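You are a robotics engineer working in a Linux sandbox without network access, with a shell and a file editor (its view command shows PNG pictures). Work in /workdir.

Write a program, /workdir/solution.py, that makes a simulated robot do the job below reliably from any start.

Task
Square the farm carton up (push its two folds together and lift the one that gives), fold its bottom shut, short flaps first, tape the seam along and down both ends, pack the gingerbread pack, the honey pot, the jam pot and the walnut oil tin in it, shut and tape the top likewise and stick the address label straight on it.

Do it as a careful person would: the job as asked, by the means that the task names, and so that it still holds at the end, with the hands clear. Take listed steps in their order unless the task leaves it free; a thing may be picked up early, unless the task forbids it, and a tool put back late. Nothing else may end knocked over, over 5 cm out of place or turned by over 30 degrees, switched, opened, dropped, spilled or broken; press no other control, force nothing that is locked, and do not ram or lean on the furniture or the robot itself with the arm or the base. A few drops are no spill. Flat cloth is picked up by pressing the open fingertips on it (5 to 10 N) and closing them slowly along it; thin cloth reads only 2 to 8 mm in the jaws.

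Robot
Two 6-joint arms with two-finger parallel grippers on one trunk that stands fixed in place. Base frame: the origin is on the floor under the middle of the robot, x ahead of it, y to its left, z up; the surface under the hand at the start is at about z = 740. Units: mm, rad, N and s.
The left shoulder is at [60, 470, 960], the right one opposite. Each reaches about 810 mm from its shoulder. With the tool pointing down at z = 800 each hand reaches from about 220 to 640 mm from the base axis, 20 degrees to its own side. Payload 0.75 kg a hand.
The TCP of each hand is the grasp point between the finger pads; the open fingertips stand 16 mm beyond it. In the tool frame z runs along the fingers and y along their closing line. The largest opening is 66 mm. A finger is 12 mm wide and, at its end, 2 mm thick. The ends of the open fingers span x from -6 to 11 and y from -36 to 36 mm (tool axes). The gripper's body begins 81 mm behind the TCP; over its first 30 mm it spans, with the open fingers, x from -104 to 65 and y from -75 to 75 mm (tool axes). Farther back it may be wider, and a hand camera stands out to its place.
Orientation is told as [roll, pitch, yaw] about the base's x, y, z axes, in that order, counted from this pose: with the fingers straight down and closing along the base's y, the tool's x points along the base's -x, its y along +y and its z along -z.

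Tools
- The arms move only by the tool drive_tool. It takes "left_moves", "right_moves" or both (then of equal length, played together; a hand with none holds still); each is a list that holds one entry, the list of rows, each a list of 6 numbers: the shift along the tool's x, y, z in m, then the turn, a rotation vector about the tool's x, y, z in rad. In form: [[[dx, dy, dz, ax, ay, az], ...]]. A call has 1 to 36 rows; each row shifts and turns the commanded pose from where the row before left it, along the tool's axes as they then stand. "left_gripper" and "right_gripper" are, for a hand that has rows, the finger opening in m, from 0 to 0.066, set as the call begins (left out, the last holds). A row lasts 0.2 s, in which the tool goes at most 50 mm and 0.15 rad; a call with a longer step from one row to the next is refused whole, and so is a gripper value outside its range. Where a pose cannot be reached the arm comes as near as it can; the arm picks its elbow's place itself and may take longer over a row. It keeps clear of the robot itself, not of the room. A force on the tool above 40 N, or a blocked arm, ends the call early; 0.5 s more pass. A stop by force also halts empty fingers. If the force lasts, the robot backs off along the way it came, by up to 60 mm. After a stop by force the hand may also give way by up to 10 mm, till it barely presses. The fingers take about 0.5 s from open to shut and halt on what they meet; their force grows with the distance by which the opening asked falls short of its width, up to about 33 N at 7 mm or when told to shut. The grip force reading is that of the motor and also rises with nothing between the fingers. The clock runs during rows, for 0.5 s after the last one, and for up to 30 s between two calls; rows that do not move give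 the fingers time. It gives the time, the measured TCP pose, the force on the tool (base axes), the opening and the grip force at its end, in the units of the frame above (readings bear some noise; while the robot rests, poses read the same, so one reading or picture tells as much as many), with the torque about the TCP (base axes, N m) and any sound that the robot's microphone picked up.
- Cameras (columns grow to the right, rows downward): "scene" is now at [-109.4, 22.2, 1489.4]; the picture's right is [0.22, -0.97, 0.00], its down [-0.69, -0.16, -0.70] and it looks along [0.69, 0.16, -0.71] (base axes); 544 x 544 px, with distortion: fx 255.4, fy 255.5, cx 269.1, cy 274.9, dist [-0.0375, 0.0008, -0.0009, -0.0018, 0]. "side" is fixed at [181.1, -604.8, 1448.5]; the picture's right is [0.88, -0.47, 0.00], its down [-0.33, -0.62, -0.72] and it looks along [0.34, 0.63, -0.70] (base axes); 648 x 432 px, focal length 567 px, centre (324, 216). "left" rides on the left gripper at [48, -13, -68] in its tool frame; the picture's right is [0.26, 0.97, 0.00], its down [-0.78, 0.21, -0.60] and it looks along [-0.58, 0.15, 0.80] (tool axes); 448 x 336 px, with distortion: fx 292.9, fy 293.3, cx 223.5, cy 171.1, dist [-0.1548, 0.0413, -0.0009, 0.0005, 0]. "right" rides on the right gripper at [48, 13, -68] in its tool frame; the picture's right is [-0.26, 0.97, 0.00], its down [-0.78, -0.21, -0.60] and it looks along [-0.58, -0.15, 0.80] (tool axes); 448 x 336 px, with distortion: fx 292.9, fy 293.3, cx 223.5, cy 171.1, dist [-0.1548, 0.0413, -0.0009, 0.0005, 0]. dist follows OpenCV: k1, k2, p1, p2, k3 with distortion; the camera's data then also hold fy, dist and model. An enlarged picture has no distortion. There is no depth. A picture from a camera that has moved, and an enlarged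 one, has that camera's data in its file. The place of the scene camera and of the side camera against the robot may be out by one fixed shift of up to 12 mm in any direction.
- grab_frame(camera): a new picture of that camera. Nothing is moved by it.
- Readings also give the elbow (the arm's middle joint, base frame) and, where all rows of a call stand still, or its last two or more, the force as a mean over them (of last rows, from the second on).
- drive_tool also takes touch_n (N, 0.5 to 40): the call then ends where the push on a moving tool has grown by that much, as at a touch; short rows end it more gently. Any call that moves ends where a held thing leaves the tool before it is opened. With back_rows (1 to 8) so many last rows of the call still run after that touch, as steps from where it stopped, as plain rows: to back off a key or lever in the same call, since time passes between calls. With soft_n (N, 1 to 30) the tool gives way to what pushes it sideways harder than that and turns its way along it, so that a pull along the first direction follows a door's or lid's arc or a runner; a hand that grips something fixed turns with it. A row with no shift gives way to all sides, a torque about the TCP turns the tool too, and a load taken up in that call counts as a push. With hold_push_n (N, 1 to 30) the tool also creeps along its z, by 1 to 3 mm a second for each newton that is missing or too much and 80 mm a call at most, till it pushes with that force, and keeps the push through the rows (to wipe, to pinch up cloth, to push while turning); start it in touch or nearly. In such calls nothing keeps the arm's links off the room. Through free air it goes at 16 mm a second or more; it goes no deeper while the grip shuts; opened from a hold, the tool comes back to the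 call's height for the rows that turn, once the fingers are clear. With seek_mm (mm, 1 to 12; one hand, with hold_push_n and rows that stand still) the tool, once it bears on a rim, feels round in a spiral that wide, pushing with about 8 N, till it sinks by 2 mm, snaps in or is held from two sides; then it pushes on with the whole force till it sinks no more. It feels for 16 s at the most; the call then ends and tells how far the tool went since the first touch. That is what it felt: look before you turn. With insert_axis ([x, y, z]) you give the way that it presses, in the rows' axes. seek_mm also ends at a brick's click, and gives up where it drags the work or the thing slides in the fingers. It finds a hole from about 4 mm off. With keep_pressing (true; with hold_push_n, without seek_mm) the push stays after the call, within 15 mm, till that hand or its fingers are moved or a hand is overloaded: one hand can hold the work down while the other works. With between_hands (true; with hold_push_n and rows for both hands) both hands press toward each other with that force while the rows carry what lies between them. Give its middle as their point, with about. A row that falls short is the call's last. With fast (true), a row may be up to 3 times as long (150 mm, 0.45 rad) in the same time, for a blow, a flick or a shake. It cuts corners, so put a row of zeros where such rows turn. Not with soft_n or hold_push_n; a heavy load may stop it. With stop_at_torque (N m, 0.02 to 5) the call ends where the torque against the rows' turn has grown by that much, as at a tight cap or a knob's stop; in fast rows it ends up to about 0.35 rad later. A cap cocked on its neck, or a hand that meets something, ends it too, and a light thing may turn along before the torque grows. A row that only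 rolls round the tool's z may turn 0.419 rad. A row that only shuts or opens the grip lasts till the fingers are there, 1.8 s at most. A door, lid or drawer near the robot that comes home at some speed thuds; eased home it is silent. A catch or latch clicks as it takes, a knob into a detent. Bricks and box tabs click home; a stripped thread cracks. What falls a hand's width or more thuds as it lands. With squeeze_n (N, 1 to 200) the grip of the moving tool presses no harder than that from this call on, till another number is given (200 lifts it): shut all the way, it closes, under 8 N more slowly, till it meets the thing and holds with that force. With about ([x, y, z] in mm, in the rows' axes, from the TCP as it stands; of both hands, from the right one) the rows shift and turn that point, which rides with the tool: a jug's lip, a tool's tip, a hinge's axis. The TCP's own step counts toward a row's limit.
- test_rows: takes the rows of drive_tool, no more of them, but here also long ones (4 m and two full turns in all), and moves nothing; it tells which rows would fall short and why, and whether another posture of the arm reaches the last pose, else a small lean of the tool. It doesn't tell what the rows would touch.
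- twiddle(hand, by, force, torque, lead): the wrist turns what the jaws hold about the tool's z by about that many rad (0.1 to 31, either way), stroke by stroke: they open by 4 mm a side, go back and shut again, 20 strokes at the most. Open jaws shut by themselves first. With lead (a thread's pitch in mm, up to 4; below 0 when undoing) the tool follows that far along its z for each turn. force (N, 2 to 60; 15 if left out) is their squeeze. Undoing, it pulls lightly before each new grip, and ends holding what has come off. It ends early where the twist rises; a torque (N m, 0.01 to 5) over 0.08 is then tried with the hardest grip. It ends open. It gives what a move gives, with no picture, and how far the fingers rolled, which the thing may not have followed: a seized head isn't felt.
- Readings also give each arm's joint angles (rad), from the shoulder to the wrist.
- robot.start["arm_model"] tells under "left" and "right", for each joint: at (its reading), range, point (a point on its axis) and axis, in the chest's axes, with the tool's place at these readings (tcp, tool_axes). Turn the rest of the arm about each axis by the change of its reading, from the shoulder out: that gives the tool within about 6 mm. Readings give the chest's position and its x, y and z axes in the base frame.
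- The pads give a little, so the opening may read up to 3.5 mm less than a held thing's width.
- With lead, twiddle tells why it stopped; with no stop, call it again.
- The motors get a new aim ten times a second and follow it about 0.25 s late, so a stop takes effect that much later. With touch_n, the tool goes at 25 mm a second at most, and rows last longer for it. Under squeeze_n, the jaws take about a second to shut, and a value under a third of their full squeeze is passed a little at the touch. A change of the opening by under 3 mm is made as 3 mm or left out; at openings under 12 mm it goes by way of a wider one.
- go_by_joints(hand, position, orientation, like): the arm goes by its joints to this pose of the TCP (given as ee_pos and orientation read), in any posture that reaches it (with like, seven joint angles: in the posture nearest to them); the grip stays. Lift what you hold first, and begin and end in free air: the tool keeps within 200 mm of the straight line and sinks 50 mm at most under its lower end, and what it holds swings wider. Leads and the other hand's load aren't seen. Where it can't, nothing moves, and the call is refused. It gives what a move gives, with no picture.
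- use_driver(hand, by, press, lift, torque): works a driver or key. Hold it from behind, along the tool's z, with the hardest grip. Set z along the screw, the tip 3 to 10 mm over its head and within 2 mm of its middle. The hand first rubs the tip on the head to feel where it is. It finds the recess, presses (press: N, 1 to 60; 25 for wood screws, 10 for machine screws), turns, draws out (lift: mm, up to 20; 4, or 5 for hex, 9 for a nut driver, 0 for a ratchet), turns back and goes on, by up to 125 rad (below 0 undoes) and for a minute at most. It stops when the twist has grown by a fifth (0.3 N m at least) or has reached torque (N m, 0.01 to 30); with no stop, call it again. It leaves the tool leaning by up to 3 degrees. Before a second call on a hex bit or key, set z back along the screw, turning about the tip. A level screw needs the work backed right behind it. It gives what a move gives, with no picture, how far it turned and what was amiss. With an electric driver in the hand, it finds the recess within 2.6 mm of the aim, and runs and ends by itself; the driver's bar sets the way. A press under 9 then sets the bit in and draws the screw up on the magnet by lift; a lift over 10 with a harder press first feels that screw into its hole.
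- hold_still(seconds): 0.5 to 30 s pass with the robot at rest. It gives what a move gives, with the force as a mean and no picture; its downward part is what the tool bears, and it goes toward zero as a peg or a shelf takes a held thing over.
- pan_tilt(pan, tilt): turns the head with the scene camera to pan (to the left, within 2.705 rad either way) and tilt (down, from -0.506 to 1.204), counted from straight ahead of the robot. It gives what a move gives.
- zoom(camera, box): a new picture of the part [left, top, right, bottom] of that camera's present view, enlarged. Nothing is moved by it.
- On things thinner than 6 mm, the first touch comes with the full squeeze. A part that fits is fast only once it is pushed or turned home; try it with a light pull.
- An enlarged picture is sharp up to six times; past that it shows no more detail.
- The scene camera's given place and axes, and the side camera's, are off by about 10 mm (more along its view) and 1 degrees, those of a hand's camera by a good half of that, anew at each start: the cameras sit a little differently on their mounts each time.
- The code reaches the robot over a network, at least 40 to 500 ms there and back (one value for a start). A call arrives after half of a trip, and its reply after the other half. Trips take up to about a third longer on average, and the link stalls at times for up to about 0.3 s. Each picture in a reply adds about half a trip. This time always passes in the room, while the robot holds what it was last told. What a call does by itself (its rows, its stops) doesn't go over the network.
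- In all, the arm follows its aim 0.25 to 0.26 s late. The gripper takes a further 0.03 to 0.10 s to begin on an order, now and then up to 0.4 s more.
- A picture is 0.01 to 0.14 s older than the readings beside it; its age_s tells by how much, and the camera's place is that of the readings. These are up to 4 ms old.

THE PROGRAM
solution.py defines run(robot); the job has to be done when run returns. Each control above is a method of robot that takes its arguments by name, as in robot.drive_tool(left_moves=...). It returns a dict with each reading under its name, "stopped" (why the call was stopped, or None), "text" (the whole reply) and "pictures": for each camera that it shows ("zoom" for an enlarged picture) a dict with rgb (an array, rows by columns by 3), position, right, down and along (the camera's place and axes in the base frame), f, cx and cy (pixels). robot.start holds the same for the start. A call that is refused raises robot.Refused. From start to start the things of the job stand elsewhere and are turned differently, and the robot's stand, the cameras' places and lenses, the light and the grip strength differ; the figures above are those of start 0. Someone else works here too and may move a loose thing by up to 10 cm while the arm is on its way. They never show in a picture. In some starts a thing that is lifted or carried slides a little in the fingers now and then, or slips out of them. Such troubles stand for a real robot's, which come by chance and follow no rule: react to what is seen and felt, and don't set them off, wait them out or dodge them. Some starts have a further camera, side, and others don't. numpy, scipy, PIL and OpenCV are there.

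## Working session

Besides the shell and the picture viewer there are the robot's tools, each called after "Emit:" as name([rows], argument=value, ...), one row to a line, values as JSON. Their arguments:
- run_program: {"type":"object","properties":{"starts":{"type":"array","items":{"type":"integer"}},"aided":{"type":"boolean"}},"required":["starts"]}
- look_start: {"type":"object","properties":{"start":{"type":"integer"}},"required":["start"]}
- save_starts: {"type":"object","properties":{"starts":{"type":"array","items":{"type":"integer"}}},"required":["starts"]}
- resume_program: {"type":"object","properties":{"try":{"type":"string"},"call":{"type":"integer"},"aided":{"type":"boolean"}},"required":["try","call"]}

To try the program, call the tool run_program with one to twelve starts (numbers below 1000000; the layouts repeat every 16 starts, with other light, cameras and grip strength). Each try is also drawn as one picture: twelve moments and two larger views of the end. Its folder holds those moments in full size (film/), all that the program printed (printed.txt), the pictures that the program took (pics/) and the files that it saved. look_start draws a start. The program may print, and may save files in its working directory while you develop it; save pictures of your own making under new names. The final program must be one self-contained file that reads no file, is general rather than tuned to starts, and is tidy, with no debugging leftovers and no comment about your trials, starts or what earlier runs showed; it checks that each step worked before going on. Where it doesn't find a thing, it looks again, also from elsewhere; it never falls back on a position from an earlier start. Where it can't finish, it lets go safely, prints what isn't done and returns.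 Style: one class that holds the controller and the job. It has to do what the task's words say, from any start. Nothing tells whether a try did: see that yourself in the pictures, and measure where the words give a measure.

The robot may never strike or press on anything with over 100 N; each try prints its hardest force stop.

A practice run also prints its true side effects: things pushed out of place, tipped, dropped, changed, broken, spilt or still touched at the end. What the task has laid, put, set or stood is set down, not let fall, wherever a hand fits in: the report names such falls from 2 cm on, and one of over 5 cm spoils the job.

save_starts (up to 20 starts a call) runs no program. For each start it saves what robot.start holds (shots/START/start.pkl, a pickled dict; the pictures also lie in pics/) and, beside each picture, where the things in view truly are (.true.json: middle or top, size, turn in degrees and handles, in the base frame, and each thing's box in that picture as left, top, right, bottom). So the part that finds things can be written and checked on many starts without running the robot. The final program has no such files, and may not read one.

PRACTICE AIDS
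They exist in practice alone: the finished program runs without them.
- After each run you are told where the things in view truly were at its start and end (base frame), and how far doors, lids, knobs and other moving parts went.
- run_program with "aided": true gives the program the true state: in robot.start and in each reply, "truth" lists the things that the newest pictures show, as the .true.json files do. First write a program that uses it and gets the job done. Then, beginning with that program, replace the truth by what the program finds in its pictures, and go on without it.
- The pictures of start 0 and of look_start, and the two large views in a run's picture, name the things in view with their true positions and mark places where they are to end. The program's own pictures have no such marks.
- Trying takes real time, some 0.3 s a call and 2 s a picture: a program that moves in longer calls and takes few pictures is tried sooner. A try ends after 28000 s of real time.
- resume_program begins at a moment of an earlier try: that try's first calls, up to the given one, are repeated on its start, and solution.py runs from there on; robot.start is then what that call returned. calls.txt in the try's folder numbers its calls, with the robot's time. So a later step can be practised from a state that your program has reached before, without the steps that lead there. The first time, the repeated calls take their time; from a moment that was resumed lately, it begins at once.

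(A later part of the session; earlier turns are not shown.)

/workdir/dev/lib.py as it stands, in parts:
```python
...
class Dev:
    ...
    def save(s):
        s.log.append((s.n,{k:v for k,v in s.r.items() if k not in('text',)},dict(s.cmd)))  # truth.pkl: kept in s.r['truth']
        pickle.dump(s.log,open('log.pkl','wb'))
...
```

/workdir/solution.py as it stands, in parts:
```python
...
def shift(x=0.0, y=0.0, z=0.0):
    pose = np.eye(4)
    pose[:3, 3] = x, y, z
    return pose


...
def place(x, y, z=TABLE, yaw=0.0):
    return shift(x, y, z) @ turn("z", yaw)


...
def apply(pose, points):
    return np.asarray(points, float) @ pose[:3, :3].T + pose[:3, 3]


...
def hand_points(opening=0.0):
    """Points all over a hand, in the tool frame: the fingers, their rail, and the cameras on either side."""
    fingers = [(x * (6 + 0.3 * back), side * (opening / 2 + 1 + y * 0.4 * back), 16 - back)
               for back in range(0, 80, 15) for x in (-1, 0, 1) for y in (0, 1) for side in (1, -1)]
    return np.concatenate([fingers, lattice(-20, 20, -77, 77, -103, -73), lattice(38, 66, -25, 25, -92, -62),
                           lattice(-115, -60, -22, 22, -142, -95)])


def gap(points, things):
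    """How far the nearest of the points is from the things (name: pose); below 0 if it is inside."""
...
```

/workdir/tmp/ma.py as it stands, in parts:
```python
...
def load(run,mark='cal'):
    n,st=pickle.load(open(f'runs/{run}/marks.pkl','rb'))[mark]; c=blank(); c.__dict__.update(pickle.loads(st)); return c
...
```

Emit:
run_program(starts=[111,112,113,114,115,116,117,118], aided=true)

```text
start 111: the program ran to its end; ended at 791 s after 413 calls; force stops 0; side effects: none; picture: runs/164_start111/film.png
truly, at the start (base frame, mm): farm carton middle [333.0, 18.0, 742.0], turned -95.0 degrees; gingerbread pack middle [268.0, 350.0, 761.0], turned -80.0 degrees; farm carton inside top [283.0, 22.0, 823.0], turned -95.0 degrees; honey pot middle [379.0, -346.0, 769.0], turned -155.0 degrees; jam pot middle [284.0, -328.0, 769.0], turned 17.0 degrees; walnut oil tin middle [287.0, 206.0, 774.0], turned -134.0 degrees; address label middle [475.0, 212.0, 815.0], turned -90.0 degrees; label feeder middle [508.0, 212.0, 777.0], turned -90.0 degrees; farm carton left wall middle [336.0, 48.0, 748.0], turned to 2.0 degrees (shut 90.0, open 0.0); farm carton back wall middle [319.0, -141.0, 751.0], turned to 178.0 degrees (shut 90.0, open 0.0); farm carton left top flap middle [428.0, 40.0, 748.0], turned to 0.0 degrees (shut 90.0, open 0.0); farm carton back top flap middle [415.0, -150.0, 751.0], turned to 0.0 degrees (shut 90.0, open 0.0); farm carton right wall middle [316.0, -172.0, 745.0], turned to 2.0 degrees (shut 90.0, open 0.0); farm carton left bottom flap middle [243.0, 56.0, 748.0], turned to 0.0 degrees (shut 90.0, open 0.0); farm carton back bottom flap middle [223.0, -133.0, 751.0], turned to 0.0 degrees (shut 90.0,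 open 0.0); farm carton right top flap middle [408.0, -180.0, 745.0], turned to -0.0 degrees (shut 90.0, open 0.0)
truly, at the end (base frame, mm): farm carton middle [342.0, -79.0, 797.0], turned 170.0 degrees; gingerbread pack middle [234.0, 285.0, 761.0], turned -81.0 degrees; honey pot middle [421.0, -343.0, 769.0], turned -154.0 degrees; jam pot middle [501.0, -322.0, 769.0], turned 16.0 degrees; walnut oil tin middle [360.0, 281.0, 774.0], turned -136.0 degrees; address label middle [475.0, 212.0, 815.0], turned -90.0 degrees; red tape gun middle [468.0, -473.0, 769.0], turned -9.0 degrees; farm carton back top flap middle [370.0, 114.0, 879.0], turned to -49.9 degrees (shut 90.0, open 0.0); farm carton front top flap middle [337.0, -109.0, 879.0], turned to -49.9 degrees (shut 90.0, open 0.0)
truly, parts that move: farm carton left wall turns from 90 (shut) to 0 (open) degrees: 2 at the start, 2 to 127.7 on the way, 88.2 at the end; farm carton back wall turns from 90 (shut) to 0 (open) degrees: 178 at the start, 52.3 to 178 on the way, 91.8 at the end; farm carton left top flap turns from 90 (shut) to 0 (open) degrees: 0 at the start, 0 to 0 on the way, 0 at the end; farm carton back top flap turns from 90 (shut) to 0 (open) degrees: 0 at the start, -97.9 to 1.7 on the way, -49.9 at the end; farm carton right wall turns from 90 (shut) to 0 (open) degrees: 2 at the start, 2 to 127.7 on the way, 88.2 at the end; farm carton left bottom flap turns from 90 (shut) to 0 (open) degrees: 0 at the start, 0 to 115.8 on the way, 89.7 at the end; farm carton back bottom flap turns from 90 (shut) to 0 (open) degrees: 0 at the start, -9.3 to 90.3 on the way, 90 at the end; farm carton right top flap turns from 90 (shut) to 0 (open) degrees: -0 at the start, -0 to 0.2 on the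 way, 0.2 at the end
== cal 60   pry 132 158 (317,-12,5) 8.8 True (18)
   167 s side (363,-107,5) 72 (0,4,1,0) 0.998 (-1,-1) 
== squared 167 == folded 232  R(-125,-16,-40)== taped 306 292:snap
== over 334   still 347 gingerbread pack 0.96 65 False
  jump 351 gingerbread pack (270,349,100) (236,285,99)
  back_off 351 the gingerbread pack is awkward to reach
FAILED Failed packed the gingerbread pack can't be picked up ['pack_all', 'pack', 'move_aside', 'pick', 'pick']
#410 l p(329,471,1131) e(-1,1,1) r(0,0,0) F(0,0,-6) w65.9
#410 r p(330,-470,1131) e(0,0,0) r(0,0,0) F(0,0,0) w65.9
     bt=-50 ft=-50 ('(342,-79,797)', 170.0, 90)

start 112: the program ran to its end; ended at 1151 s after 607 calls; force stops 0; side effects: none; picture: runs/164_start112/film.png
truly, at the start (base frame, mm): farm carton middle [375.0, 26.0, 742.0], turned -11.0 degrees; gingerbread pack middle [371.0, 338.0, 761.0], turned 119.0 degrees; farm carton inside top [365.0, -22.0, 823.0], turned -11.0 degrees; honey pot middle [317.0, -243.0, 769.0], turned 121.0 degrees; jam pot middle [632.0, -264.0, 769.0], turned -9.0 degrees; walnut oil tin middle [270.0, 254.0, 774.0], turned -99.0 degrees; address label middle [544.0, 269.0, 815.0], turned -104.0 degrees; farm carton left bottom flap middle [327.0, -58.0, 748.0], turned to 0.0 degrees (shut 90.0, open 0.0); farm carton front bottom flap middle [356.0, -68.0, 742.0], turned to 0.0 degrees (shut 90.0, open 0.0); farm carton left wall middle [346.0, 32.0, 748.0], turned to 2.0 degrees (shut 90.0, open 0.0); farm carton back bottom flap middle [513.0, -100.0, 751.0], turned to 0.0 degrees (shut 90.0, open 0.0); farm carton left top flap middle [364.0, 123.0, 748.0], turned to 0.0 degrees (shut 90.0, open 0.0); farm carton front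 top flap middle [394.0, 121.0, 742.0], turned to 0.0 degrees (shut 90.0, open 0.0); farm carton back wall middle [532.0, -5.0, 751.0], turned to 178.0 degrees (shut 90.0, open 0.0); farm carton right wall middle [562.0, -11.0, 745.0], turned to 2.0 degrees (shut 90.0, open 0.0); label feeder middle [576.0, 261.0, 777.0], turned -104.0 degrees
truly, at the end (base frame, mm): farm carton middle [342.0, -90.0, 797.0], turned 171.0 degrees; gingerbread pack middle [415.0, -18.0, 768.0], turned 81.0 degrees; farm carton inside top [354.0, -9.0, 748.0], turned 171.0 degrees; honey pot middle [358.0, 18.0, 772.0], turned 143.0 degrees; jam pot middle [351.0, -38.0, 772.0], turned -122.0 degrees; walnut oil tin middle [291.0, 0.0, 782.0], turned 171.0 degrees; address label middle [357.0, 31.0, 855.0], turned -99.0 degrees; red tape gun middle [469.0, -439.0, 769.0], turned 2.0 degrees
truly, parts that move: farm carton left bottom flap turns from 90 (shut) to 0 (open) degrees: 0 at the start, 0 to 115.1 on the way, 89.7 at the end; farm carton front bottom flap turns from 90 (shut) to 0 (open) degrees: 0 at the start, -9 to 90.3 on the way, 90 at the end; farm carton left wall turns from 90 (shut) to 0 (open) degrees: 2 at the start, 2 to 131.9 on the way, 88.6 at the end; farm carton back bottom flap turns from 90 (shut) to 0 (open) degrees: 0 at the start, -11.2 to 90.3 on the way, 90 at the end; farm carton left top flap turns from 90 (shut) to 0 (open) degrees: 0 at the start, 0 to 112.6 on the way, 90 at the end; farm carton front top flap turns from 90 (shut) to 0 (open) degrees: 0 at the start, -99 to 90.3 on the way, 90 at the end; farm carton back wall turns from 90 (shut) to 0 (open) degrees: 178 at the start, 48.1 to 178 on the way, 91.4 at the end; farm carton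 right wall turns from 90 (shut) to 0 (open) degrees: 2 at the start, 2 to 131.9 on the way, 88.6 at the end
== cal 60   still 84 jam pot 0.98 55 False
  jump 90 jam pot (636,-260,0) (559,-212,0)
  pry 200 227 (398,-16,1) 8.8 True (9)
== squared 236 == folded 301  R(-132,0,-55)== taped 374 360:snap
== over 401 == packed 477  R(-131,-6,-50)  jump 554 tape gun (457,-433,4) (473,-436,2)
== taped2 558 544:snap  plan (-15, 30, 0)  label (1,2) -1.0  label (1,2) -1.3 == label 605
      ('(342,-90,797)', 171.0, 90)

start 113: the program ran to its end; ended at 968 s after 574 calls; force stops 0; side effects: none; picture: runs/164_start113/film.png
truly, at the start (base frame, mm): farm carton middle [450.0, -90.0, 742.0], turned -90.0 degrees; gingerbread pack middle [327.0, 157.0, 761.0], turned 119.0 degrees; farm carton inside top [400.0, -90.0, 823.0], turned -90.0 degrees; honey pot middle [379.0, -433.0, 769.0], turned -105.0 degrees; jam pot middle [498.0, -404.0, 769.0], turned 65.0 degrees; walnut oil tin middle [377.0, 294.0, 774.0], turned -36.0 degrees; address label middle [548.0, 150.0, 815.0], turned -90.0 degrees; farm carton left bottom flap middle [358.0, -60.0, 748.0], turned to 0.0 degrees (shut 90.0, open 0.0); farm carton left wall middle [450.0, -60.0, 748.0], turned to 2.0 degrees (shut 90.0, open 0.0); farm carton front bottom flap middle [354.0, -90.0, 742.0], turned to 0.0 degrees (shut 90.0, open 0.0); label feeder middle [581.0, 150.0, 777.0], turned -90.0 degrees; farm carton back bottom flap middle [354.0, -250.0, 751.0], turned to 0.0 degrees (shut 90.0, open 0.0); farm carton left top flap middle [542.0, -60.0, 748.0], turned to 0.0 degrees (shut 90.0, open 0.0); farm carton right bottom flap middle [358.0, -280.0, 745.0], turned to -0.0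 degrees (shut 90.0, open 0.0); farm carton front top flap middle [546.0, -90.0, 742.0], turned to 0.0 degrees (shut 90.0, open 0.0); farm carton back wall middle [450.0, -250.0, 751.0], turned to 178.0 degrees (shut 90.0, open 0.0)
truly, at the end (base frame, mm): farm carton middle [348.0, -87.0, 797.0], turned 172.0 degrees; gingerbread pack middle [413.0, -16.0, 768.0], turned 80.0 degrees; farm carton inside top [359.0, -6.0, 748.0], turned 172.0 degrees; honey pot middle [357.0, 23.0, 772.0], turned -96.0 degrees; jam pot middle [349.0, -38.0, 772.0], turned 71.0 degrees; walnut oil tin middle [292.0, 3.0, 782.0], turned -8.0 degrees; address label middle [361.0, 32.0, 855.0], turned -97.0 degrees; red tape gun middle [474.0, -567.0, 769.0], turned 5.0 degrees
truly, parts that move: farm carton left bottom flap turns from 90 (shut) to 0 (open) degrees: 0 at the start, -0.3 to 112.4 on the way, 89.7 at the end; farm carton left wall turns from 90 (shut) to 0 (open) degrees: 2 at the start, 2 to 133.3 on the way, 88 at the end; farm carton front bottom flap turns from 90 (shut) to 0 (open) degrees: 0 at the start, -8.1 to 90.3 on the way, 90 at the end; farm carton back bottom flap turns from 90 (shut) to 0 (open) degrees: 0 at the start, -13.6 to 90.3 on the way, 90 at the end; farm carton left top flap turns from 90 (shut) to 0 (open) degrees: 0 at the start, -1.1 to 110.9 on the way, 90 at the end; farm carton right bottom flap turns from 90 (shut) to 0 (open) degrees: -0 at the start, -0.9 to 116.4 on the way, 89.7 at the end; farm carton front top flap turns from 90 (shut) to 0 (open) degrees: 0 at the start, -97.9 to 90.3 on the way, 90 at the end; farm carton back wall turns from 90 (shut) to 0 (open) degrees: 178 at the start, 46.7 to 178 on the way, 92 at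 the end
== cal 60   pry 119 148 (389,-57,5) 8.8 False (7)
  pry 167 197 (391,-69,5) 9.6 True (11)
== squared 206 == folded 271  R(-114,-1,-29)== taped 343 329:snap
== over 370 == packed 446  R(-118,7,-38)== taped2 525 511:snap  plan (-15, 30, 0)  label (5,0) -0.1  label (5,1) -0.7 == label 572
      ('(348,-87,797)', 172.0, 90)

start 114: the program ran to its end; ended at 1035 s after 541 calls; force stops 0; side effects: none; picture: runs/164_start114/film.png
truly, at the start (base frame, mm): farm carton middle [449.0, 17.0, 742.0], turned -93.0 degrees; gingerbread pack middle [274.0, 56.0, 761.0], turned 98.0 degrees; farm carton inside top [400.0, 20.0, 823.0], turned -93.0 degrees; honey pot middle [323.0, -289.0, 769.0], turned -107.0 degrees; jam pot middle [443.0, -315.0, 769.0], turned -101.0 degrees; walnut oil tin middle [444.0, 340.0, 774.0], turned 4.0 degrees; address label middle [554.0, 194.0, 815.0], turned -92.0 degrees; farm carton back bottom flap middle [345.0, -137.0, 751.0], turned to 0.0 degrees (shut 90.0, open 0.0); farm carton left bottom flap middle [358.0, 52.0, 748.0], turned to 0.0 degrees (shut 90.0, open 0.0); farm carton right bottom flap middle [347.0, -168.0, 745.0], turned to -0.0 degrees (shut 90.0, open 0.0); farm carton front bottom flap middle [353.0, 22.0, 742.0], turned to 0.0 degrees (shut 90.0, open 0.0); farm carton left wall middle [451.0, 48.0, 748.0], turned to 2.0 degrees (shut 90.0, open 0.0); farm carton back wall middle [441.0, -142.0, 751.0], turned to 178.0 degrees (shut 90.0, open 0.0); farm carton right wall middle [439.0, -173.0, 745.0], turned to 2.0 degrees (shut 90.0, open 0.0); label feeder middle [587.0, 193.0, 777.0], turned -92.0 degrees; farm carton left top flap middle [543.0, 43.0, 748.0],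 turned to 0.0 degrees (shut 90.0, open 0.0)
truly, at the end (base frame, mm): farm carton middle [346.0, -85.0, 797.0], turned 170.0 degrees; gingerbread pack middle [423.0, -14.0, 768.0], turned 81.0 degrees; farm carton inside top [360.0, -4.0, 748.0], turned 170.0 degrees; honey pot middle [365.0, 25.0, 772.0], turned -102.0 degrees; jam pot middle [356.0, -35.0, 772.0], turned -96.0 degrees; walnut oil tin middle [298.0, 7.0, 782.0], turned -9.0 degrees; address label middle [364.0, 33.0, 855.0], turned -100.0 degrees; red tape gun middle [505.0, -457.0, 769.0], turned 0.0 degrees
truly, parts that move: farm carton back bottom flap turns from 90 (shut) to 0 (open) degrees: 0 at the start, -11.2 to 90.3 on the way, 90 at the end; farm carton left bottom flap turns from 90 (shut) to 0 (open) degrees: 0 at the start, 0 to 116 on the way, 89.7 at the end; farm carton right bottom flap turns from 90 (shut) to 0 (open) degrees: -0 at the start, -0 to 118.2 on the way, 89.7 at the end; farm carton front bottom flap turns from 90 (shut) to 0 (open) degrees: 0 at the start, -9.1 to 90.3 on the way, 90 at the end; farm carton left wall turns from 90 (shut) to 0 (open) degrees: 2 at the start, 2 to 132.5 on the way, 88.8 at the end; farm carton back wall turns from 90 (shut) to 0 (open) degrees: 178 at the start, 47.5 to 178 on the way, 91.2 at the end; farm carton right wall turns from 90 (shut) to 0 (open) degrees: 2 at the start, 2 to 132.5 on the way, 88.8 at the end; farm carton left top flap turns from 90 (shut) to 0 (open) degrees: 0 at the start, 0 to 114 on the way, 90 at the end
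== cal 60   pry 134 163 (391,-13,5) 8.8 True (10)
== squared 172 == folded 237  R(-122,-10,-37)== taped 310 296:snap
== over 337 == packed 413  R(-124,-3,-38)== taped2 492 478:snap  plan (-15, 30, 0)  label (1,1) -0.4  label (0,1) -0.1 == label 539
      ('(346,-85,797)', 170.0, 90)

start 115: the program ran to its end; ended at 961 s after 574 calls; force stops 0; side effects: none; picture: runs/164_start115/film.png
truly, at the start (base frame, mm): gingerbread pack middle [309.0, 289.0, 761.0], turned -1.0 degrees; farm carton inside top [437.0, -23.0, 823.0], turned -173.0 degrees; honey pot middle [238.0, -318.0, 769.0], turned 131.0 degrees; jam pot middle [433.0, -260.0, 769.0], turned -171.0 degrees; walnut oil tin middle [292.0, 142.0, 774.0], turned -47.0 degrees; address label middle [483.0, 212.0, 815.0], turned -63.0 degrees; farm carton back top flap middle [297.0, -188.0, 751.0], turned to 0.0 degrees (shut 90.0, open 0.0); farm carton front top flap middle [455.0, -167.0, 742.0], turned to 0.0 degrees (shut 90.0, open 0.0); farm carton left top flap middle [485.0, -160.0, 748.0], turned to 0.0 degrees (shut 90.0, open 0.0); farm carton back wall middle [285.0, -92.0, 751.0], turned to 178.0 degrees (shut 90.0, open 0.0); farm carton left wall middle [473.0, -68.0, 748.0], turned to 2.0 degrees (shut 90.0, open 0.0); farm carton back bottom flap middle [273.0, 4.0, 751.0], turned to 0.0 degrees (shut 90.0, open 0.0); label feeder middle [512.0, 227.0, 777.0], turned -63.0 degrees; farm carton front bottom flap middle [431.0, 24.0, 742.0], turned to 0.0 degrees (shut 90.0, open 0.0); farm carton right bottom flap middle [243.0, -4.0, 745.0], turned to -0.0 degrees (shut 90.0, open 0.0); farm carton left bottom flap middle [462.0, 24.0, 748.0], turned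 to 0.0 degrees (shut 90.0, open 0.0)
truly, at the end (base frame, mm): farm carton middle [349.0, -84.0, 797.0], turned 170.0 degrees; gingerbread pack middle [425.0, -13.0, 768.0], turned -99.0 degrees; farm carton inside top [364.0, -3.0, 748.0], turned 170.0 degrees; honey pot middle [365.0, 26.0, 772.0], turned -178.0 degrees; jam pot middle [358.0, -35.0, 772.0], turned -166.0 degrees; walnut oil tin middle [299.0, 9.0, 782.0], turned -9.0 degrees; address label middle [365.0, 35.0, 855.0], turned -101.0 degrees; red tape gun middle [355.0, -504.0, 769.0], turned 0.0 degrees
truly, parts that move: farm carton back top flap turns from 90 (shut) to 0 (open) degrees: 0 at the start, -98.1 to 90.3 on the way, 90.3 at the end; farm carton front top flap turns from 90 (shut) to 0 (open) degrees: 0 at the start, -99.2 to 90.3 on the way, 89.9 at the end; farm carton left top flap turns from 90 (shut) to 0 (open) degrees: 0 at the start, 0 to 114 on the way, 90 at the end; farm carton back wall turns from 90 (shut) to 0 (open) degrees: 178 at the start, 46.9 to 178 on the way, 92.1 at the end; farm carton left wall turns from 90 (shut) to 0 (open) degrees: 2 at the start, 2 to 133.1 on the way, 87.9 at the end; farm carton back bottom flap turns from 90 (shut) to 0 (open) degrees: 0 at the start, -9.4 to 90.3 on the way, 90 at the end; farm carton front bottom flap turns from 90 (shut) to 0 (open) degrees: 0 at the start, -9 to 90.3 on the way, 90 at the end; farm carton right bottom flap turns from 90 (shut) to 0 (open) degrees: -0 at the start, -0 to 117.4 on the way, 89.7 at the end
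== cal 60   pry 174 199 (316,1,4) 8.8 True (17)
== squared 208 == folded 273  R(-119,-1,-35)== taped 344 330:snap
== over 371 == packed 447  R(-128,-1,-48)== taped2 525 511:snap  plan (-15, 30, 0)  label (1,0) -0.5  label (1,3) -1.5 == label 572
      ('(349,-84,797)', 170.0, 90)

start 116: the program ran to its end; ended at 1048 s after 540 calls; force stops 0; side effects: none; picture: runs/164_start116/film.png
truly, at the start (base frame, mm): farm carton middle [353.0, 99.0, 742.0], turned -107.0 degrees; gingerbread pack middle [310.0, 414.0, 761.0], turned 126.0 degrees; farm carton inside top [306.0, 114.0, 823.0], turned -107.0 degrees; honey pot middle [361.0, -263.0, 769.0], turned 77.0 degrees; jam pot middle [251.0, -282.0, 769.0], turned -79.0 degrees; walnut oil tin middle [342.0, 295.0, 774.0], turned 13.0 degrees; address label middle [539.0, 184.0, 815.0], turned -72.0 degrees; farm carton back wall middle [305.0, -53.0, 751.0], turned to 178.0 degrees (shut 90.0, open 0.0); farm carton back top flap middle [397.0, -82.0, 751.0], turned to 0.0 degrees (shut 90.0, open 0.0); farm carton back bottom flap middle [213.0, -24.0, 751.0], turned to 0.0 degrees (shut 90.0, open 0.0); farm carton front top flap middle [445.0, 70.0, 742.0], turned to 0.0 degrees (shut 90.0, open 0.0); farm carton left wall middle [362.0, 128.0, 748.0], turned to 2.0 degrees (shut 90.0, open 0.0); farm carton left top flap middle [450.0, 100.0, 748.0], turned to 0.0 degrees (shut 90.0, open 0.0); farm carton front bottom flap middle [261.0, 128.0, 742.0], turned to 0.0 degrees (shut 90.0, open 0.0); farm carton left bottom flap middle [274.0, 156.0, 748.0], turned to 0.0 degrees (shut 90.0, open 0.0); label feeder middle [570.0, 195.0, 777.0], turned -72.0 degrees
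truly, at the end (base frame, mm): farm carton middle [341.0, -89.0, 797.0], turned 171.0 degrees; gingerbread pack middle [416.0, -17.0, 768.0], turned 81.0 degrees; farm carton inside top [354.0, -8.0, 748.0], turned 171.0 degrees; honey pot middle [357.0, 20.0, 772.0], turned 97.0 degrees; jam pot middle [351.0, -39.0, 772.0], turned -42.0 degrees; walnut oil tin middle [292.0, 2.0, 782.0], turned -9.0 degrees; address label middle [359.0, 30.0, 855.0], turned -100.0 degrees; red tape gun middle [404.0, -445.0, 769.0], turned 4.0 degrees
truly, parts that move: farm carton back wall turns from 90 (shut) to 0 (open) degrees: 178 at the start, 46 to 178 on the way, 91.8 at the end; farm carton back top flap turns from 90 (shut) to 0 (open) degrees: 0 at the start, -98.9 to 90.3 on the way, 90.3 at the end; farm carton back bottom flap turns from 90 (shut) to 0 (open) degrees: 0 at the start, -10 to 90.3 on the way, 90 at the end; farm carton front top flap turns from 90 (shut) to 0 (open) degrees: 0 at the start, -99.3 to 90.3 on the way, 90 at the end; farm carton left wall turns from 90 (shut) to 0 (open) degrees: 2 at the start, 2 to 134 on the way, 88.2 at the end; farm carton left top flap turns from 90 (shut) to 0 (open) degrees: 0 at the start, 0 to 112.7 on the way, 90 at the end; farm carton front bottom flap turns from 90 (shut) to 0 (open) degrees: 0 at the start, -9.2 to 90.3 on the way, 90 at the end; farm carton left bottom flap turns from 90 (shut) to 0 (open) degrees: 0 at the start, -0.2 to 115.7 on the way, 89.7 at the end
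== cal 60   still 68 honey pot 0.00 201 False
  jump 74 honey pot (368,-262,0) (328,-354,0)
  pry 125 150 (355,-11,-1) 8.8 True (11)
== squared 159 == folded 224  R(-127,-6,-43)== taped 306 259:snap 292:snap
== over 333 == packed 409  R(-125,-3,-42)== taped2 491 477:snap  plan (-15, 30, 0)  label (3,2) -0.7  label (3,2) -0.7 == label 538
      ('(341,-89,797)', 171.0, 90)

start 117: the program ran to its end; ended at 671 s after 413 calls; force stops 0; side effects: fp oil was dropped, not set down; walnut oil tin was let fall 5 cm into its place; picture: runs/164_start117/film.png
truly, at the start (base frame, mm): farm carton middle [435.0, -48.0, 742.0], turned -94.0 degrees; gingerbread pack middle [317.0, 349.0, 761.0], turned 128.0 degrees; farm carton inside top [385.0, -45.0, 823.0], turned -94.0 degrees; honey pot middle [341.0, -358.0, 769.0], turned 92.0 degrees; jam pot middle [491.0, -347.0, 769.0], turned -120.0 degrees; walnut oil tin middle [268.0, 179.0, 774.0], turned 74.0 degrees; address label middle [469.0, 261.0, 815.0], turned -82.0 degrees; farm carton back wall middle [424.0, -207.0, 751.0], turned to 178.0 degrees (shut 90.0, open 0.0); farm carton back bottom flap middle [328.0, -201.0, 751.0], turned to 0.0 degrees (shut 90.0, open 0.0); farm carton right wall middle [423.0, -238.0, 745.0], turned to 2.0 degrees (shut 90.0, open 0.0); farm carton right bottom flap middle [330.0, -232.0, 745.0], turned to -0.0 degrees (shut 90.0, open 0.0); farm carton front bottom flap middle [338.0, -42.0, 742.0], turned to 0.0 degrees (shut 90.0, open 0.0); farm carton back top flap middle [521.0, -213.0, 751.0], turned to 0.0 degrees (shut 90.0, open 0.0); farm carton left wall middle [436.0, -18.0, 748.0], turned to 2.0 degrees (shut 90.0, open 0.0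); farm carton left bottom flap middle [344.0, -12.0, 748.0], turned to 0.0 degrees (shut 90.0, open 0.0); farm carton front top flap middle [531.0, -54.0, 742.0], turned to 0.0 degrees (shut 90.0, open 0.0)
truly, at the end (base frame, mm): farm carton middle [338.0, -74.0, 797.0], turned 170.0 degrees; gingerbread pack middle [409.0, -7.0, 768.0], turned 78.0 degrees; farm carton inside top [353.0, 6.0, 748.0], turned 170.0 degrees; honey pot middle [354.0, 36.0, 772.0], turned 95.0 degrees; jam pot middle [345.0, -24.0, 772.0], turned -114.0 degrees; walnut oil tin middle [271.0, 158.0, 764.0], turned -90.0 degrees; address label middle [469.0, 261.0, 815.0], turned -82.0 degrees; red tape gun middle [405.0, -521.0, 769.0], turned 4.0 degrees; farm carton back top flap middle [367.0, 118.0, 880.0], turned to -49.0 degrees (shut 90.0, open 0.0); farm carton front top flap middle [332.0, -105.0, 879.0], turned to -50.1 degrees (shut 90.0, open 0.0); label feeder middle [502.0, 266.0, 777.0], turned -82.0 degrees
truly, parts that move: farm carton back wall turns from 90 (shut) to 0 (open) degrees: 178 at the start, 46.3 to 178 on the way, 92.4 at the end; farm carton back bottom flap turns from 90 (shut) to 0 (open) degrees: 0 at the start, -10.4 to 90.3 on the way, 90 at the end; farm carton right wall turns from 90 (shut) to 0 (open) degrees: 2 at the start, 2 to 133.7 on the way, 87.6 at the end; farm carton right bottom flap turns from 90 (shut) to 0 (open) degrees: -0 at the start, -0 to 117.1 on the way, 89.7 at the end; farm carton front bottom flap turns from 90 (shut) to 0 (open) degrees: 0 at the start, -9.3 to 90.3 on the way, 90 at the end; farm carton back top flap turns from 90 (shut) to 0 (open) degrees: 0 at the start, -97.6 to 2 on the way, -49 at the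 end; farm carton left wall turns from 90 (shut) to 0 (open) degrees: 2 at the start, 2 to 133.7 on the way, 87.6 at the end; farm carton left bottom flap turns from 90 (shut) to 0 (open) degrees: 0 at the start, 0 to 115 on the way, 89.7 at the end
== cal 60   still 68 honey pot 0.95 40 False
  jump 74 honey pot (343,-362,0) (325,-460,0)
  pry 128 156 (402,-28,-4) 8.8 True (8)
== squared 165 == folded 230  R(-128,-3,-49)== taped 300 286:snap
== over 327   #394 run/run/steps/pack_all/pack/pick/pick STOPPED in row 6 (left hand): the held thing left the tool; the commanded pose is now the 
  back_off 398 the walnut oil tin is awkward to reach
FAILED Failed packed the walnut oil tin can't be moved aside ['pack_all', 'pack', 'move_aside', 'pick', 'pick', 'chosen', 'choose']
#410 l p(330,470,1130) e(0,0,0) r(0,0,0) F(-4,0,-5) w65.9
#410 r p(329,-470,1130) e(-1,0,0) r(0,0,0) F(-4,0,-6) w65.6
     bt=-49 ft=-50 ('(338,-74,797)', 170.0, 90)

start 118: the program ran to its end; ended at 961 s after 524 calls; force stops 0; side effects: none; picture: runs/164_start118/film.png
truly, at the start (base frame, mm): farm carton middle [339.0, 80.0, 742.0], turned -99.0 degrees; gingerbread pack middle [251.0, 327.0, 761.0], turned -13.0 degrees; farm carton inside top [290.0, 88.0, 823.0], turned -99.0 degrees; honey pot middle [218.0, -236.0, 769.0], turned 55.0 degrees; jam pot middle [384.0, -225.0, 769.0], turned -70.0 degrees; walnut oil tin middle [313.0, 449.0, 774.0], turned -149.0 degrees; address label middle [383.0, 306.0, 815.0], turned -75.0 degrees; farm carton back wall middle [314.0, -78.0, 751.0], turned to 178.0 degrees (shut 90.0, open 0.0); farm carton back top flap middle [409.0, -93.0, 751.0], turned to 0.0 degrees (shut 90.0, open 0.0); farm carton left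 wall middle [344.0, 110.0, 748.0], turned to 2.0 degrees (shut 90.0, open 0.0); farm carton front top flap middle [434.0, 65.0, 742.0], turned to 0.0 degrees (shut 90.0, open 0.0); farm carton left top flap middle [435.0, 95.0, 748.0], turned to 0.0 degrees (shut 90.0, open 0.0); farm carton back bottom flap middle [219.0, -62.0, 751.0], turned to 0.0 degrees (shut 90.0, open 0.0); farm carton front bottom flap middle [244.0, 95.0, 742.0], turned to 0.0 degrees (shut 90.0, open 0.0); label feeder middle [415.0, 315.0, 777.0], turned -75.0 degrees; farm carton left bottom flap middle [252.0, 125.0, 748.0], turned to 0.0 degrees (shut 90.0, open 0.0)
truly, at the end (base frame, mm): farm carton middle [348.0, -87.0, 797.0], turned 172.0 degrees; gingerbread pack middle [416.0, -17.0, 768.0], turned 81.0 degrees; farm carton inside top [359.0, -6.0, 748.0], turned 172.0 degrees; honey pot middle [360.0, 23.0, 772.0], turned 63.0 degrees; jam pot middle [351.0, -36.0, 772.0], turned -47.0 degrees; walnut oil tin middle [292.0, 2.0, 782.0], turned 172.0 degrees; address label middle [364.0, 30.0, 855.0], turned -99.0 degrees; red tape gun middle [404.0, -386.0, 769.0], turned 5.0 degrees; label feeder middle [415.0, 315.0, 777.0], turned -75.0 degrees
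truly, parts that move: farm carton back wall turns from 90 (shut) to 0 (open) degrees: 178 at the start, 46.3 to 178 on the way, 92 at the end; farm carton back top flap turns from 90 (shut) to 0 (open) degrees: 0 at the start, -100 to 90.3 on the way, 90.3 at the end; farm carton left wall turns from 90 (shut) to 0 (open) degrees: 2 at the start, 2 to 133.7 on the way, 88 at the end; farm carton front top flap turns from 90 (shut) to 0 (open) degrees: 0 at the start, -100.2 to 90.3 on the way, 89.9 at the end; farm carton left top flap turns from 90 (shut) to 0 (open) degrees: 0 at the start, 0 to 114.5 on the way, 90 at the end; farm carton back bottom flap turns from 90 (shut) to 0 (open) degrees: 0 at the start, -11.7 to 90.3 on the way, 90 at the end; farm carton front bottom flap turns from 90 (shut) to 0 (open) degrees: 0 at the start, -9.1 to 90.3 on the way, 90 at the end; farm carton left bottom flap turns from 90 (shut) to 0 (open) degrees: 0 at the start, -0.2 to 116.6 on the way, 89.7 at the end
== cal 60   pry 115 138 (322,20,-4) 8.8 True (16)
== squared 147 == folded 212  R(-126,-5,-43)== taped 283 269:snap
== over 310 == packed 386  g454(-188,-10)(13,-8) R(-126,6,-39)== taped2 475 460:snapr 461:snap  plan (-45, 30, 0)  label (4,1) -1.5  label (4,1) -1.6 == label 522
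      ('(348,-87,797)', 172.0, 90)
```

```bash
cd /workdir; sed -n 345,372p runs/164_start111/calls.txt | cut -c1-100 | tr '\n' ';'; ls runs/164_start111/pics | grep png | tail -22 | tr '\n' ' '; ls runs/164_start117/pics | grep png | tail -12 | tr '\n' ' '; python3 tmp/f.py 164_start111 pick rise park 2>&1 | tail -22; sed -n 1,202p sol/m_control.py
```

```text
345 672.3 s drive_tool;346 672.6 s zoom;347 673.1 s zoom;348 675.0 s drive_tool;349 677.0 s drive_tool;350 679.7 s go_by_joints;351 680.0 s zoom;352 682.0 s drive_tool;353 683.6 s drive_tool;354 685.2 s drive_tool;355 686.8 s drive_tool;356 688.2 s go_by_joints;357 689.5 s go_by_joints;358 690.5 s go_by_joints;359 691.6 s go_by_joints;360 691.9 s zoom;361 692.6 s zoom;362 693.2 s zoom;363 693.7 s zoom;364 698.7 s go_by_joints;365 700.3 s drive_tool;366 700.6 s zoom;367 701.2 s zoom;368 702.8 s drive_tool;369 704.5 s drive_tool;370 706.9 s drive_tool;371 710.0 s go_by_joints;372 710.3 s zoom;393_zoom.png 396_zoom.png 397_zoom.png 401_zoom.png 410_zoom.png 411_zoom.png 412_zoom.png 413_zoom.png 417_zoom.png 418_zoom.png 423_zoom.png 426_zoom.png 427_zoom.png 432_zoom.png 435_zoom.png 436_zoom.png 442_zoom.png 449_zoom.png 456_zoom.png 464_scene.png 465_zoom.png 466_side.png 432_zoom.png 433_zoom.png 436_zoom.png 437_zoom.png 445_zoom.png 454_zoom.png 455_zoom.png 456_zoom.png 457_zoom.png 458_scene.png 459_zoom.png 460_side.png  348 l tip(268,351,816) e(-1,0,-3) F(0,2,5)
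 349 l tip(268,351,913) e(-1,-1,-1) F(0,0,-7)
 354 l tip(327,472,1178) e(-1,1,3) F(-7,-1,-8)
 355 r tip(323,-471,1179) e(-5,1,7) F(-6,1,-7)
 365 l tip(233,292,822) e(-1,-2,-1) F(2,-2,3)
 369 l tip(233,293,795) e(0,0,0) F(2,-3,-1)
 370 l tip(231,295,916) e(-2,2,-2) F(0,0,-6)
 374 l tip(234,294,822) e(0,0,0) F(1,-2,3)
 378 l tip(234,294,794) e(0,0,0) F(-1,2,0)
 379 l tip(232,293,916) e(-2,-1,-1) F(0,0,-6)
 383 l tip(234,294,824) e(0,0,2) F(2,-2,3)
 387 l tip(234,294,793) e(0,0,0) F(0,1,0)
 388 l tip(231,295,918) e(-3,0,1) F(-1,2,-6)
 392 l tip(233,294,823) e(-1,0,1) F(2,-2,4)
 394 l tip(233,294,795) e(0,0,0) F(-1,3,-2)
 395 l tip(231,294,916) e(-2,0,-1) F(0,1,-5)
 399 l tip(233,294,822) e(-2,0,0) F(1,-2,4)
 401 l tip(233,294,794) e(0,0,0) F(-2,2,0)
 402 l tip(233,294,916) e(0,0,-2) F(0,1,-6)
 406 l tip(234,295,821) e(0,0,-1) F(1,-2,4)
 408 l tip(234,293,793) e(1,-1,-1) F(1,-2,-2)
 409 l tip(233,294,918) e(0,0,1) F(0,2,-6)


class CartonPacker:
    """The controller of both arms and the job."""

    def __init__(self, robot):
        self.robot = robot
        self.reading = dict(robot.start)
        self.heard, self.mishaps = [], []
        self.errors = np.zeros(len(ERROR_SPREAD))
        self.grey = np.ones(3, np.float32)
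        self.things = {"platform": place(0, 0)}
        self.load = {hand: NO_LOAD for hand in SIDE}
        self.put_back = {}
        self.carton = self.gun_home = self.gun_grip = self.scene = self.backdrop = None
        self.aim, self.sent, self.joints, self.heading = {}, {}, {}, {}
        self.take_measured()

    # ---------------------------------------------------------------- moving

    def call(self, control, **arguments):
        try:
            reply = getattr(self.robot, control)(**arguments)
        except self.robot.Refused as refusal:
            self.take_measured()
            raise Stopped(f"{control} was refused: {refusal}") from refusal
        self.reading.update(reply)
        self.heard += [line for line in reply["text"].splitlines() if line.startswith("heard")]
        return reply

    def has_heard(self, sound, since=0):
        return any(sound in line for line in self.heard[since:])

    def pose(self, hand):
        return true_tool(self.errors, hand, self.measured_joints(hand))

    def measured_joints(self, hand):
        return np.delete(self.reading[hand + "_joint angles"], 2)

    def width(self, hand):
        return self.reading[hand + "_width"]

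    def force(self, hand):
        return np.linalg.norm(self.reading[hand + "_wrist_force"])

    def solve(self, hand, pose, near=None, margin=0.04):
        """The joint readings at which the tool truly has this pose, or None."""
        offsets, foot = arm_errors(self.errors, hand)
        joints = solve_arm(hand, inv(foot) @ pose, offsets + (self.joints[hand] if near is None else near), margin)
        return None if joints is None else joints - offsets

    def command_for(self, hand, joints, heading):
        """The pose to command so that the soft joints, moving in `heading`, come to `joints`."""
        own, carried = weight_torques(hand, joints, self.load[hand])
        friction = JOINT_FRICTION + FRICTION_BY_TORQUE * np.abs(own + carried)
        sag = SAG_BY_OWN_WEIGHT * own + SAG_BY_LOAD * carried
        return arm_frames(hand, np.clip(joints + heading * friction - sag, JOINT_LOW, JOINT_HIGH))[1]

    def swing(self, hand, pose, near=None):
        """Goes by the joints through free air, which also makes the commanded pose known."""
        joints = self.solve(hand, pose, near)
        if joints is None:
            raise Stopped(f"the {hand} hand can't reach a pose")
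        heading = np.clip((joints - self.joints[hand]) / 0.05, -1, 1)
        sent = self.command_for(hand, joints, heading)
        reply = self.call("go_by_joints", hand=hand, position=sent[:3, 3].tolist(),
                          orientation=Rotation.from_matrix((sent @ DOWN)[:3, :3]).as_euler("xyz").tolist(),
                          like=np.insert(joints, 2, 0).tolist())
        self.aim[hand], self.sent[hand], self.joints[hand], self.heading[hand] = pose, sent, joints, heading
        if reply["stopped"]:
            self.take_measured()
            raise Stopped(f"the {hand} hand met something on its way")

    def flip_wrist(self, hand, point, pose, near):
        """Goes through the straight wrist to its other posture, keeping `point` (tool frame) on its way."""
        first, last = self.joints[hand], self.solve(hand, pose, near)
        if last is None:
            raise Stopped(f"the {hand} hand can't reach a pose")
        start, end = apply(self.aim[hand], point), apply(pose, point)
        path = []
        for share in np.linspace(0, 1, 21)[1:]:
            joints, goal = first + share * (last - first), start + share * (end - start)
            joints[:3] = least_squares(
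                lambda arm: apply(true_tool(self.errors, hand, np.r_[arm, joints[3:]]), point) - goal, joints[:3]).x
            path.append(true_tool(self.errors, hand, joints))
        return self.move(**{hand: path}, step=45)

    def take_measured(self):
        for hand in SIDE:
            self.joints[hand], self.heading[hand] = self.measured_joints(hand), np.zeros(6)
            self.aim[hand], self.sent[hand] = self.pose(hand), arm_frames(hand, self.joints[hand])[1]

    def sample(self, paths, step):
        """Cuts the hands' paths, which are played together, into the poses of single rows."""
        count = max(len(path) for path in paths.values())
        poses = {hand: [self.aim[hand]] for hand in paths}
        for i in range(count):
            legs = {hand: (poses[hand][-1], path[min(i, len(path) - 1)]) for hand, path in paths.items()}
            rows = max(max(np.linalg.norm(b[:3, 3] - a[:3, 3]) / step,
                           np.linalg.norm(rotation_vector(inv(a) @ b)) / np.clip(step / 120, 0, max(0.1, step / 350)))
                       for a, b in legs.values())
            rows = max(1, int(np.ceil(rows - 0.01)))
            for hand, (a, b) in legs.items():
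                poses[hand] += [blend(a, b, (k + 1) / rows) for k in range(rows)]
        return {hand: samples[1:] for hand, samples in poses.items()}

    def plan_rows(self, hand, poses):
        """For each pose the state that the hand is in once it is there."""
        joints, heading, states = self.joints[hand], self.heading[hand], []
        for pose in poses:
            after = self.solve(hand, pose, joints)
            if after is None or np.abs(after - joints).max() > 1.2:
                raise Stopped(f"the {hand} hand can't reach {pose[:3, 3].round()}")
            heading = np.clip(heading + (after - joints) / 0.004, -1, 1)
            joints = after
            states.append((pose, self.command_for(hand, joints, heading), joints, heading))
        return states

    def move(self, left=None, right=None, step=30.0, grip=None, wait=0, may_stop=False, **options):
        """Moves through a pose or a list of poses, `step` mm a row. False if it was stopped."""
        paths = {hand: path if isinstance(path, list) else [path]
                 for hand, path in (("left", left), ("right", right)) if path is not None}
        states = {hand: self.plan_rows(hand, poses + poses[-1:] * wait)
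                  for hand, poses in self.sample(paths, step).items()}
        rows = {hand: [] for hand in paths}
        for now in zip(*states.values()):
            legs = [(self.sent[hand], state[1]) for hand, state in zip(paths, now)]
            parts = 1 + int(max(max(np.linalg.norm(b[:3, 3] - a[:3, 3]) / 49,
                                    np.linalg.norm(rotation_vector(inv(a) @ b)) / 0.147) for a, b in legs))
            for hand, state, (a, b) in zip(paths, now, legs):
                for k in range(parts):
                    change = inv(blend(a, b, k / parts)) @ blend(a, b, (k + 1) / parts)
                    rows[hand].append([*(change[:3, 3] / 1000).tolist(), *rotation_vector(change).tolist()])
                self.aim[hand], self.sent[hand], self.joints[hand], self.heading[hand] = state
        options.update({hand + "_gripper": opening / 1000 for hand, opening in (grip or {}).items()})
        for first in range(0, len(next(iter(rows.values()))), 36):
            reply = self.call("drive_tool", **options,
                              **{hand + "_moves": [rows[hand][first:first + 36]] for hand in paths})
            if reply["stopped"] or any("out of reach" in key for key in reply):
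                self.take_measured()
                if may_stop:
                    return False
                raise Stopped(reply["stopped"] or "a pose was out of reach")
        return True

    def both(self, poses_of, **options):
        """Moves both hands; `poses_of` gives a hand's path from its side, +1 or -1."""
        return self.move(poses_of(1), poses_of(-1), **options)

    def grip(self, left=None, right=None, wait=3, **options):
        openings = {hand: opening for hand, opening in (("left", left), ("right", right)) if opening is not None}
        return self.move(**{hand: self.aim[hand] for hand in openings}, grip=openings, wait=wait, **options)

    def holds_something(self, hand):
        self.grip(**{hand: 0})
        return self.width(hand) > 10

    def has_lost(self, hand):
        """Whether what the hand was carrying has left its fingers."""
        with suppress(Stopped):
            return hand in self.put_back and not self.holds_something(hand)
        return False

    def touch_down(self, push, **poses):
        """Lowers the hands in small steps from just over these poses, till each bears with `push` N."""
        def borne(hand):
            return self.reading[hand + "_wrist_force"][2]

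        self.move(**{hand: shift(z=9) @ pose for hand, pose in poses.items()}, step=5, wait=2)
        free = {hand: min(borne(hand), 10) for hand in poses}
        for _ in range(12):
            lower = {hand: shift(z=-1.5) @ self.aim[hand] for hand in poses if borne(hand) - free[hand] < push}
            if lower:
                self.move(**lower, wait=1)

    def park(self, *hands):
        for hand in hands:
            self.swing(hand, place(330, SIDE[hand] * 470, 1130) @ DOWN, USUAL_POSTURE)

    def rise(self, hand, height):
        """Goes straight up, as far as the arm can, to this height."""
        for z in np.arange(height, self.aim[hand][2, 3], -25):
            with suppress(Failed):
                return self.move(**{hand: at_height(self.aim[hand], z)}, step=16)

    def back_off(self):
        """Puts back what the hands hold, lets go of the carton, and takes the hands up and away."""
        self.take_measured()
        for hand in list(self.put_back) * 3:
            if hand in self.put_back:
                with suppress(Failed):
                    self.put_back[hand]()
        self.put_back.clear()
        for hand in SIDE:
            self.load[hand] = NO_LOAD
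            with suppress(Failed):
                self.grip(**{hand: min(66, self.width(hand) + 12)}, squeeze_n=200)
        for hand in SIDE:
            self.rise(hand, self.aim[hand][2, 3] + 60)
        for hand in SIDE:
            self.rise(hand, 1070)
        self.park(*sorted(SIDE, key=lambda hand: -self.aim[hand][2, 3]))
```

```bash
cd /workdir; python3 - <<'E'
from PIL import Image
import numpy as np
fs=['164_start111/pics/412','164_start111/pics/413','164_start111/pics/417','164_start117/pics/456','164_start117/pics/457']
Image.fromarray(np.hstack([np.array(Image.open(f'runs/{f}_zoom.png').convert('RGB').resize((320,320))) for f in fs])).save('tmp/m.png')
E
```

```text
(no output)
```

View /workdir/tmp/m.png

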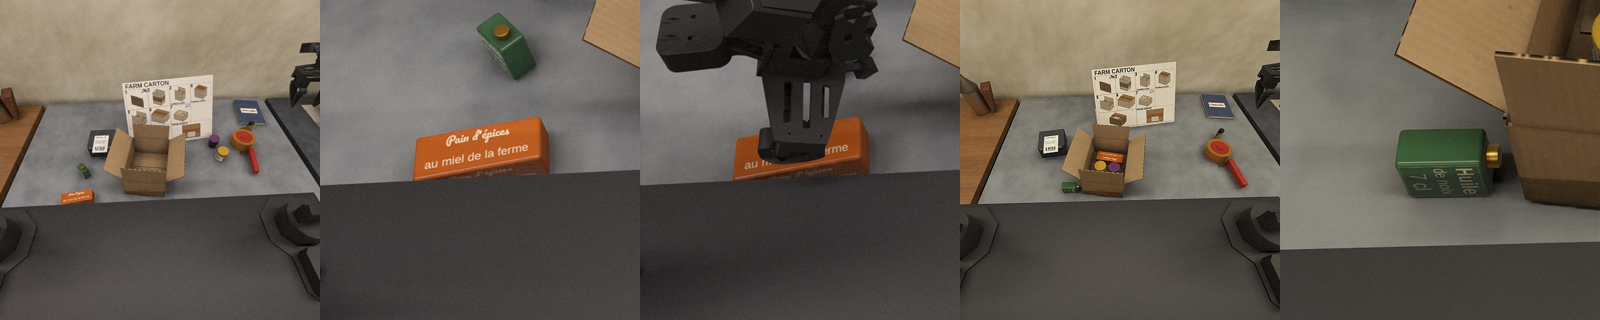

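```bash
cd /workdir; cat > tmp/l5.py <<'E'
import pickle,sys,numpy as np,glob
sys.path.insert(0,'/workdir')
from solution import *
def logs(r):
    f=open(r+'/forces.pkl','rb')
    try:
        while True: yield pickle.load(f)
    except EOFError: pass
P={'platform':place(0,0)}
for e in logs('runs/164_start111'):
    if e[0] in (365,369,378): print(e[0],np.round(e[9][:3,:3],2).tolist(),np.round(e[9][:3,3]),gap(apply(e[9],hand_points(66)),P), gap(apply(shift(z=-31)@e[9],hand_points(66)),P))
res=[]
for r in glob.glob('runs/1[56]?_*'):
    try:
        for e in logs(r):
            g=gap(apply(e[9],hand_points(66 if e[1] in('pick','move_aside') else 0)),P)
            if g<32: res.append((round(g),e[1],r[5:],e[0],np.round(e[9][:3,3]).tolist()))
    except FileNotFoundError: pass
res.sort(); seen={}
for x in res:
    if seen.get(x[1],0)<4: seen[x[1]]=seen.get(x[1],0)+1; print(x)
E
python3 tmp/l5.py
```

```text
365 [[0.13, -0.99, -0.07], [-0.86, -0.15, 0.49], [-0.5, -0.0, -0.87]] [234. 285. 835.] 13.177302817965368 2.5297526549038594
369 [[0.13, -0.99, -0.07], [-0.86, -0.14, 0.49], [-0.5, -0.0, -0.87]] [234. 285. 809.] 3.1251062576393065 -4.41720267971084
378 [[0.13, -0.99, -0.07], [-0.86, -0.14, 0.49], [-0.5, -0.0, -0.87]] [235. 286. 808.] 4.190612322631797 -3.8370830547014805
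(3, 'pick', '164_start111', 369, [234.0, 285.0, 809.0])
(3, 'pick', '164_start111', 394, [234.0, 286.0, 808.0])
(3, 'pick', '164_start111', 401, [234.0, 286.0, 808.0])
(4, 'pick', '164_start111', 378, [235.0, 286.0, 808.0])
(9, 'stand_up', '157_start102', 153, [227.0, -112.0, 843.0])
(9, 'touch_down', '158_start109', 103, [255.0, -211.0, 771.0])
(10, 'stand_up', '157_start103', 160, [256.0, -232.0, 844.0])
(10, 'stand_up', '157_start103', 161, [256.0, -232.0, 844.0])
(10, 'stand_up', '157_start99', 215, [237.0, 34.0, 844.0])
(10, 'touch_down', '158_start109', 101, [256.0, -211.0, 774.0])
(10, 'touch_down', '158_start109', 102, [255.0, -211.0, 773.0])
(10, 'touch_down', '158_start109', 104, [256.0, -214.0, 769.0])
(14, 'drag', '157_start99', 114, [258.0, -200.0, 791.0])
(14, 'drag', '158_start109', 98, [257.0, -211.0, 792.0])
(16, 'move_aside', '163_start109', 596, [338.0, -320.0, 787.0])
(17, 'topple', '161_start108', 430, [359.0, -335.0, 781.0])
(19, 'drag', '157_start103', 98, [263.0, 86.0, 790.0])
(21, 'shut_top', '154_start82', 472, [283.0, 49.0, 847.0])
(21, 'shut_top', '157_start98', 435, [287.0, 42.0, 849.0])
(21, 'shut_top', '164_start113', 450, [281.0, 41.0, 849.0])
(21, 'take_label', '164_start118', 479, [320.0, 316.0, 821.0])
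(22, 'shut_top', '157_start103', 398, [283.0, 40.0, 849.0])
(24, 'drag', '158_start109', 98, [269.0, 109.0, 791.0])
(24, 'move_aside', '163_start109', 597, [344.0, -315.0, 780.0])
(24, 'move_aside', '163_start109', 598, [342.0, -316.0, 778.0])
(24, 'roll_down_wall', '158_start109', 468, [85.0, 48.0, 918.0])
(25, 'lay_label', '158_start107', 514, [308.0, 39.0, 870.0])
(25, 'take_label', '164_start118', 482, [325.0, 314.0, 853.0])
(26, 'lay_label', '158_start104', 514, [306.0, 41.0, 875.0])
(26, 'lay_label', '158_start107', 518, [309.0, 37.0, 871.0])
(27, 'lay_label', '157_start96', 514, [310.0, 37.0, 872.0])
(27, 'take_label', '157_start102', 469, [316.0, 298.0, 827.0])
(27, 'topple', '161_start108', 432, [360.0, -335.0, 768.0])
(29, 'topple', '161_start108', 431, [361.0, -334.0, 767.0])
(32, 'roll_down_wall', '164_start118', 459, [89.0, 45.0, 926.0])
```

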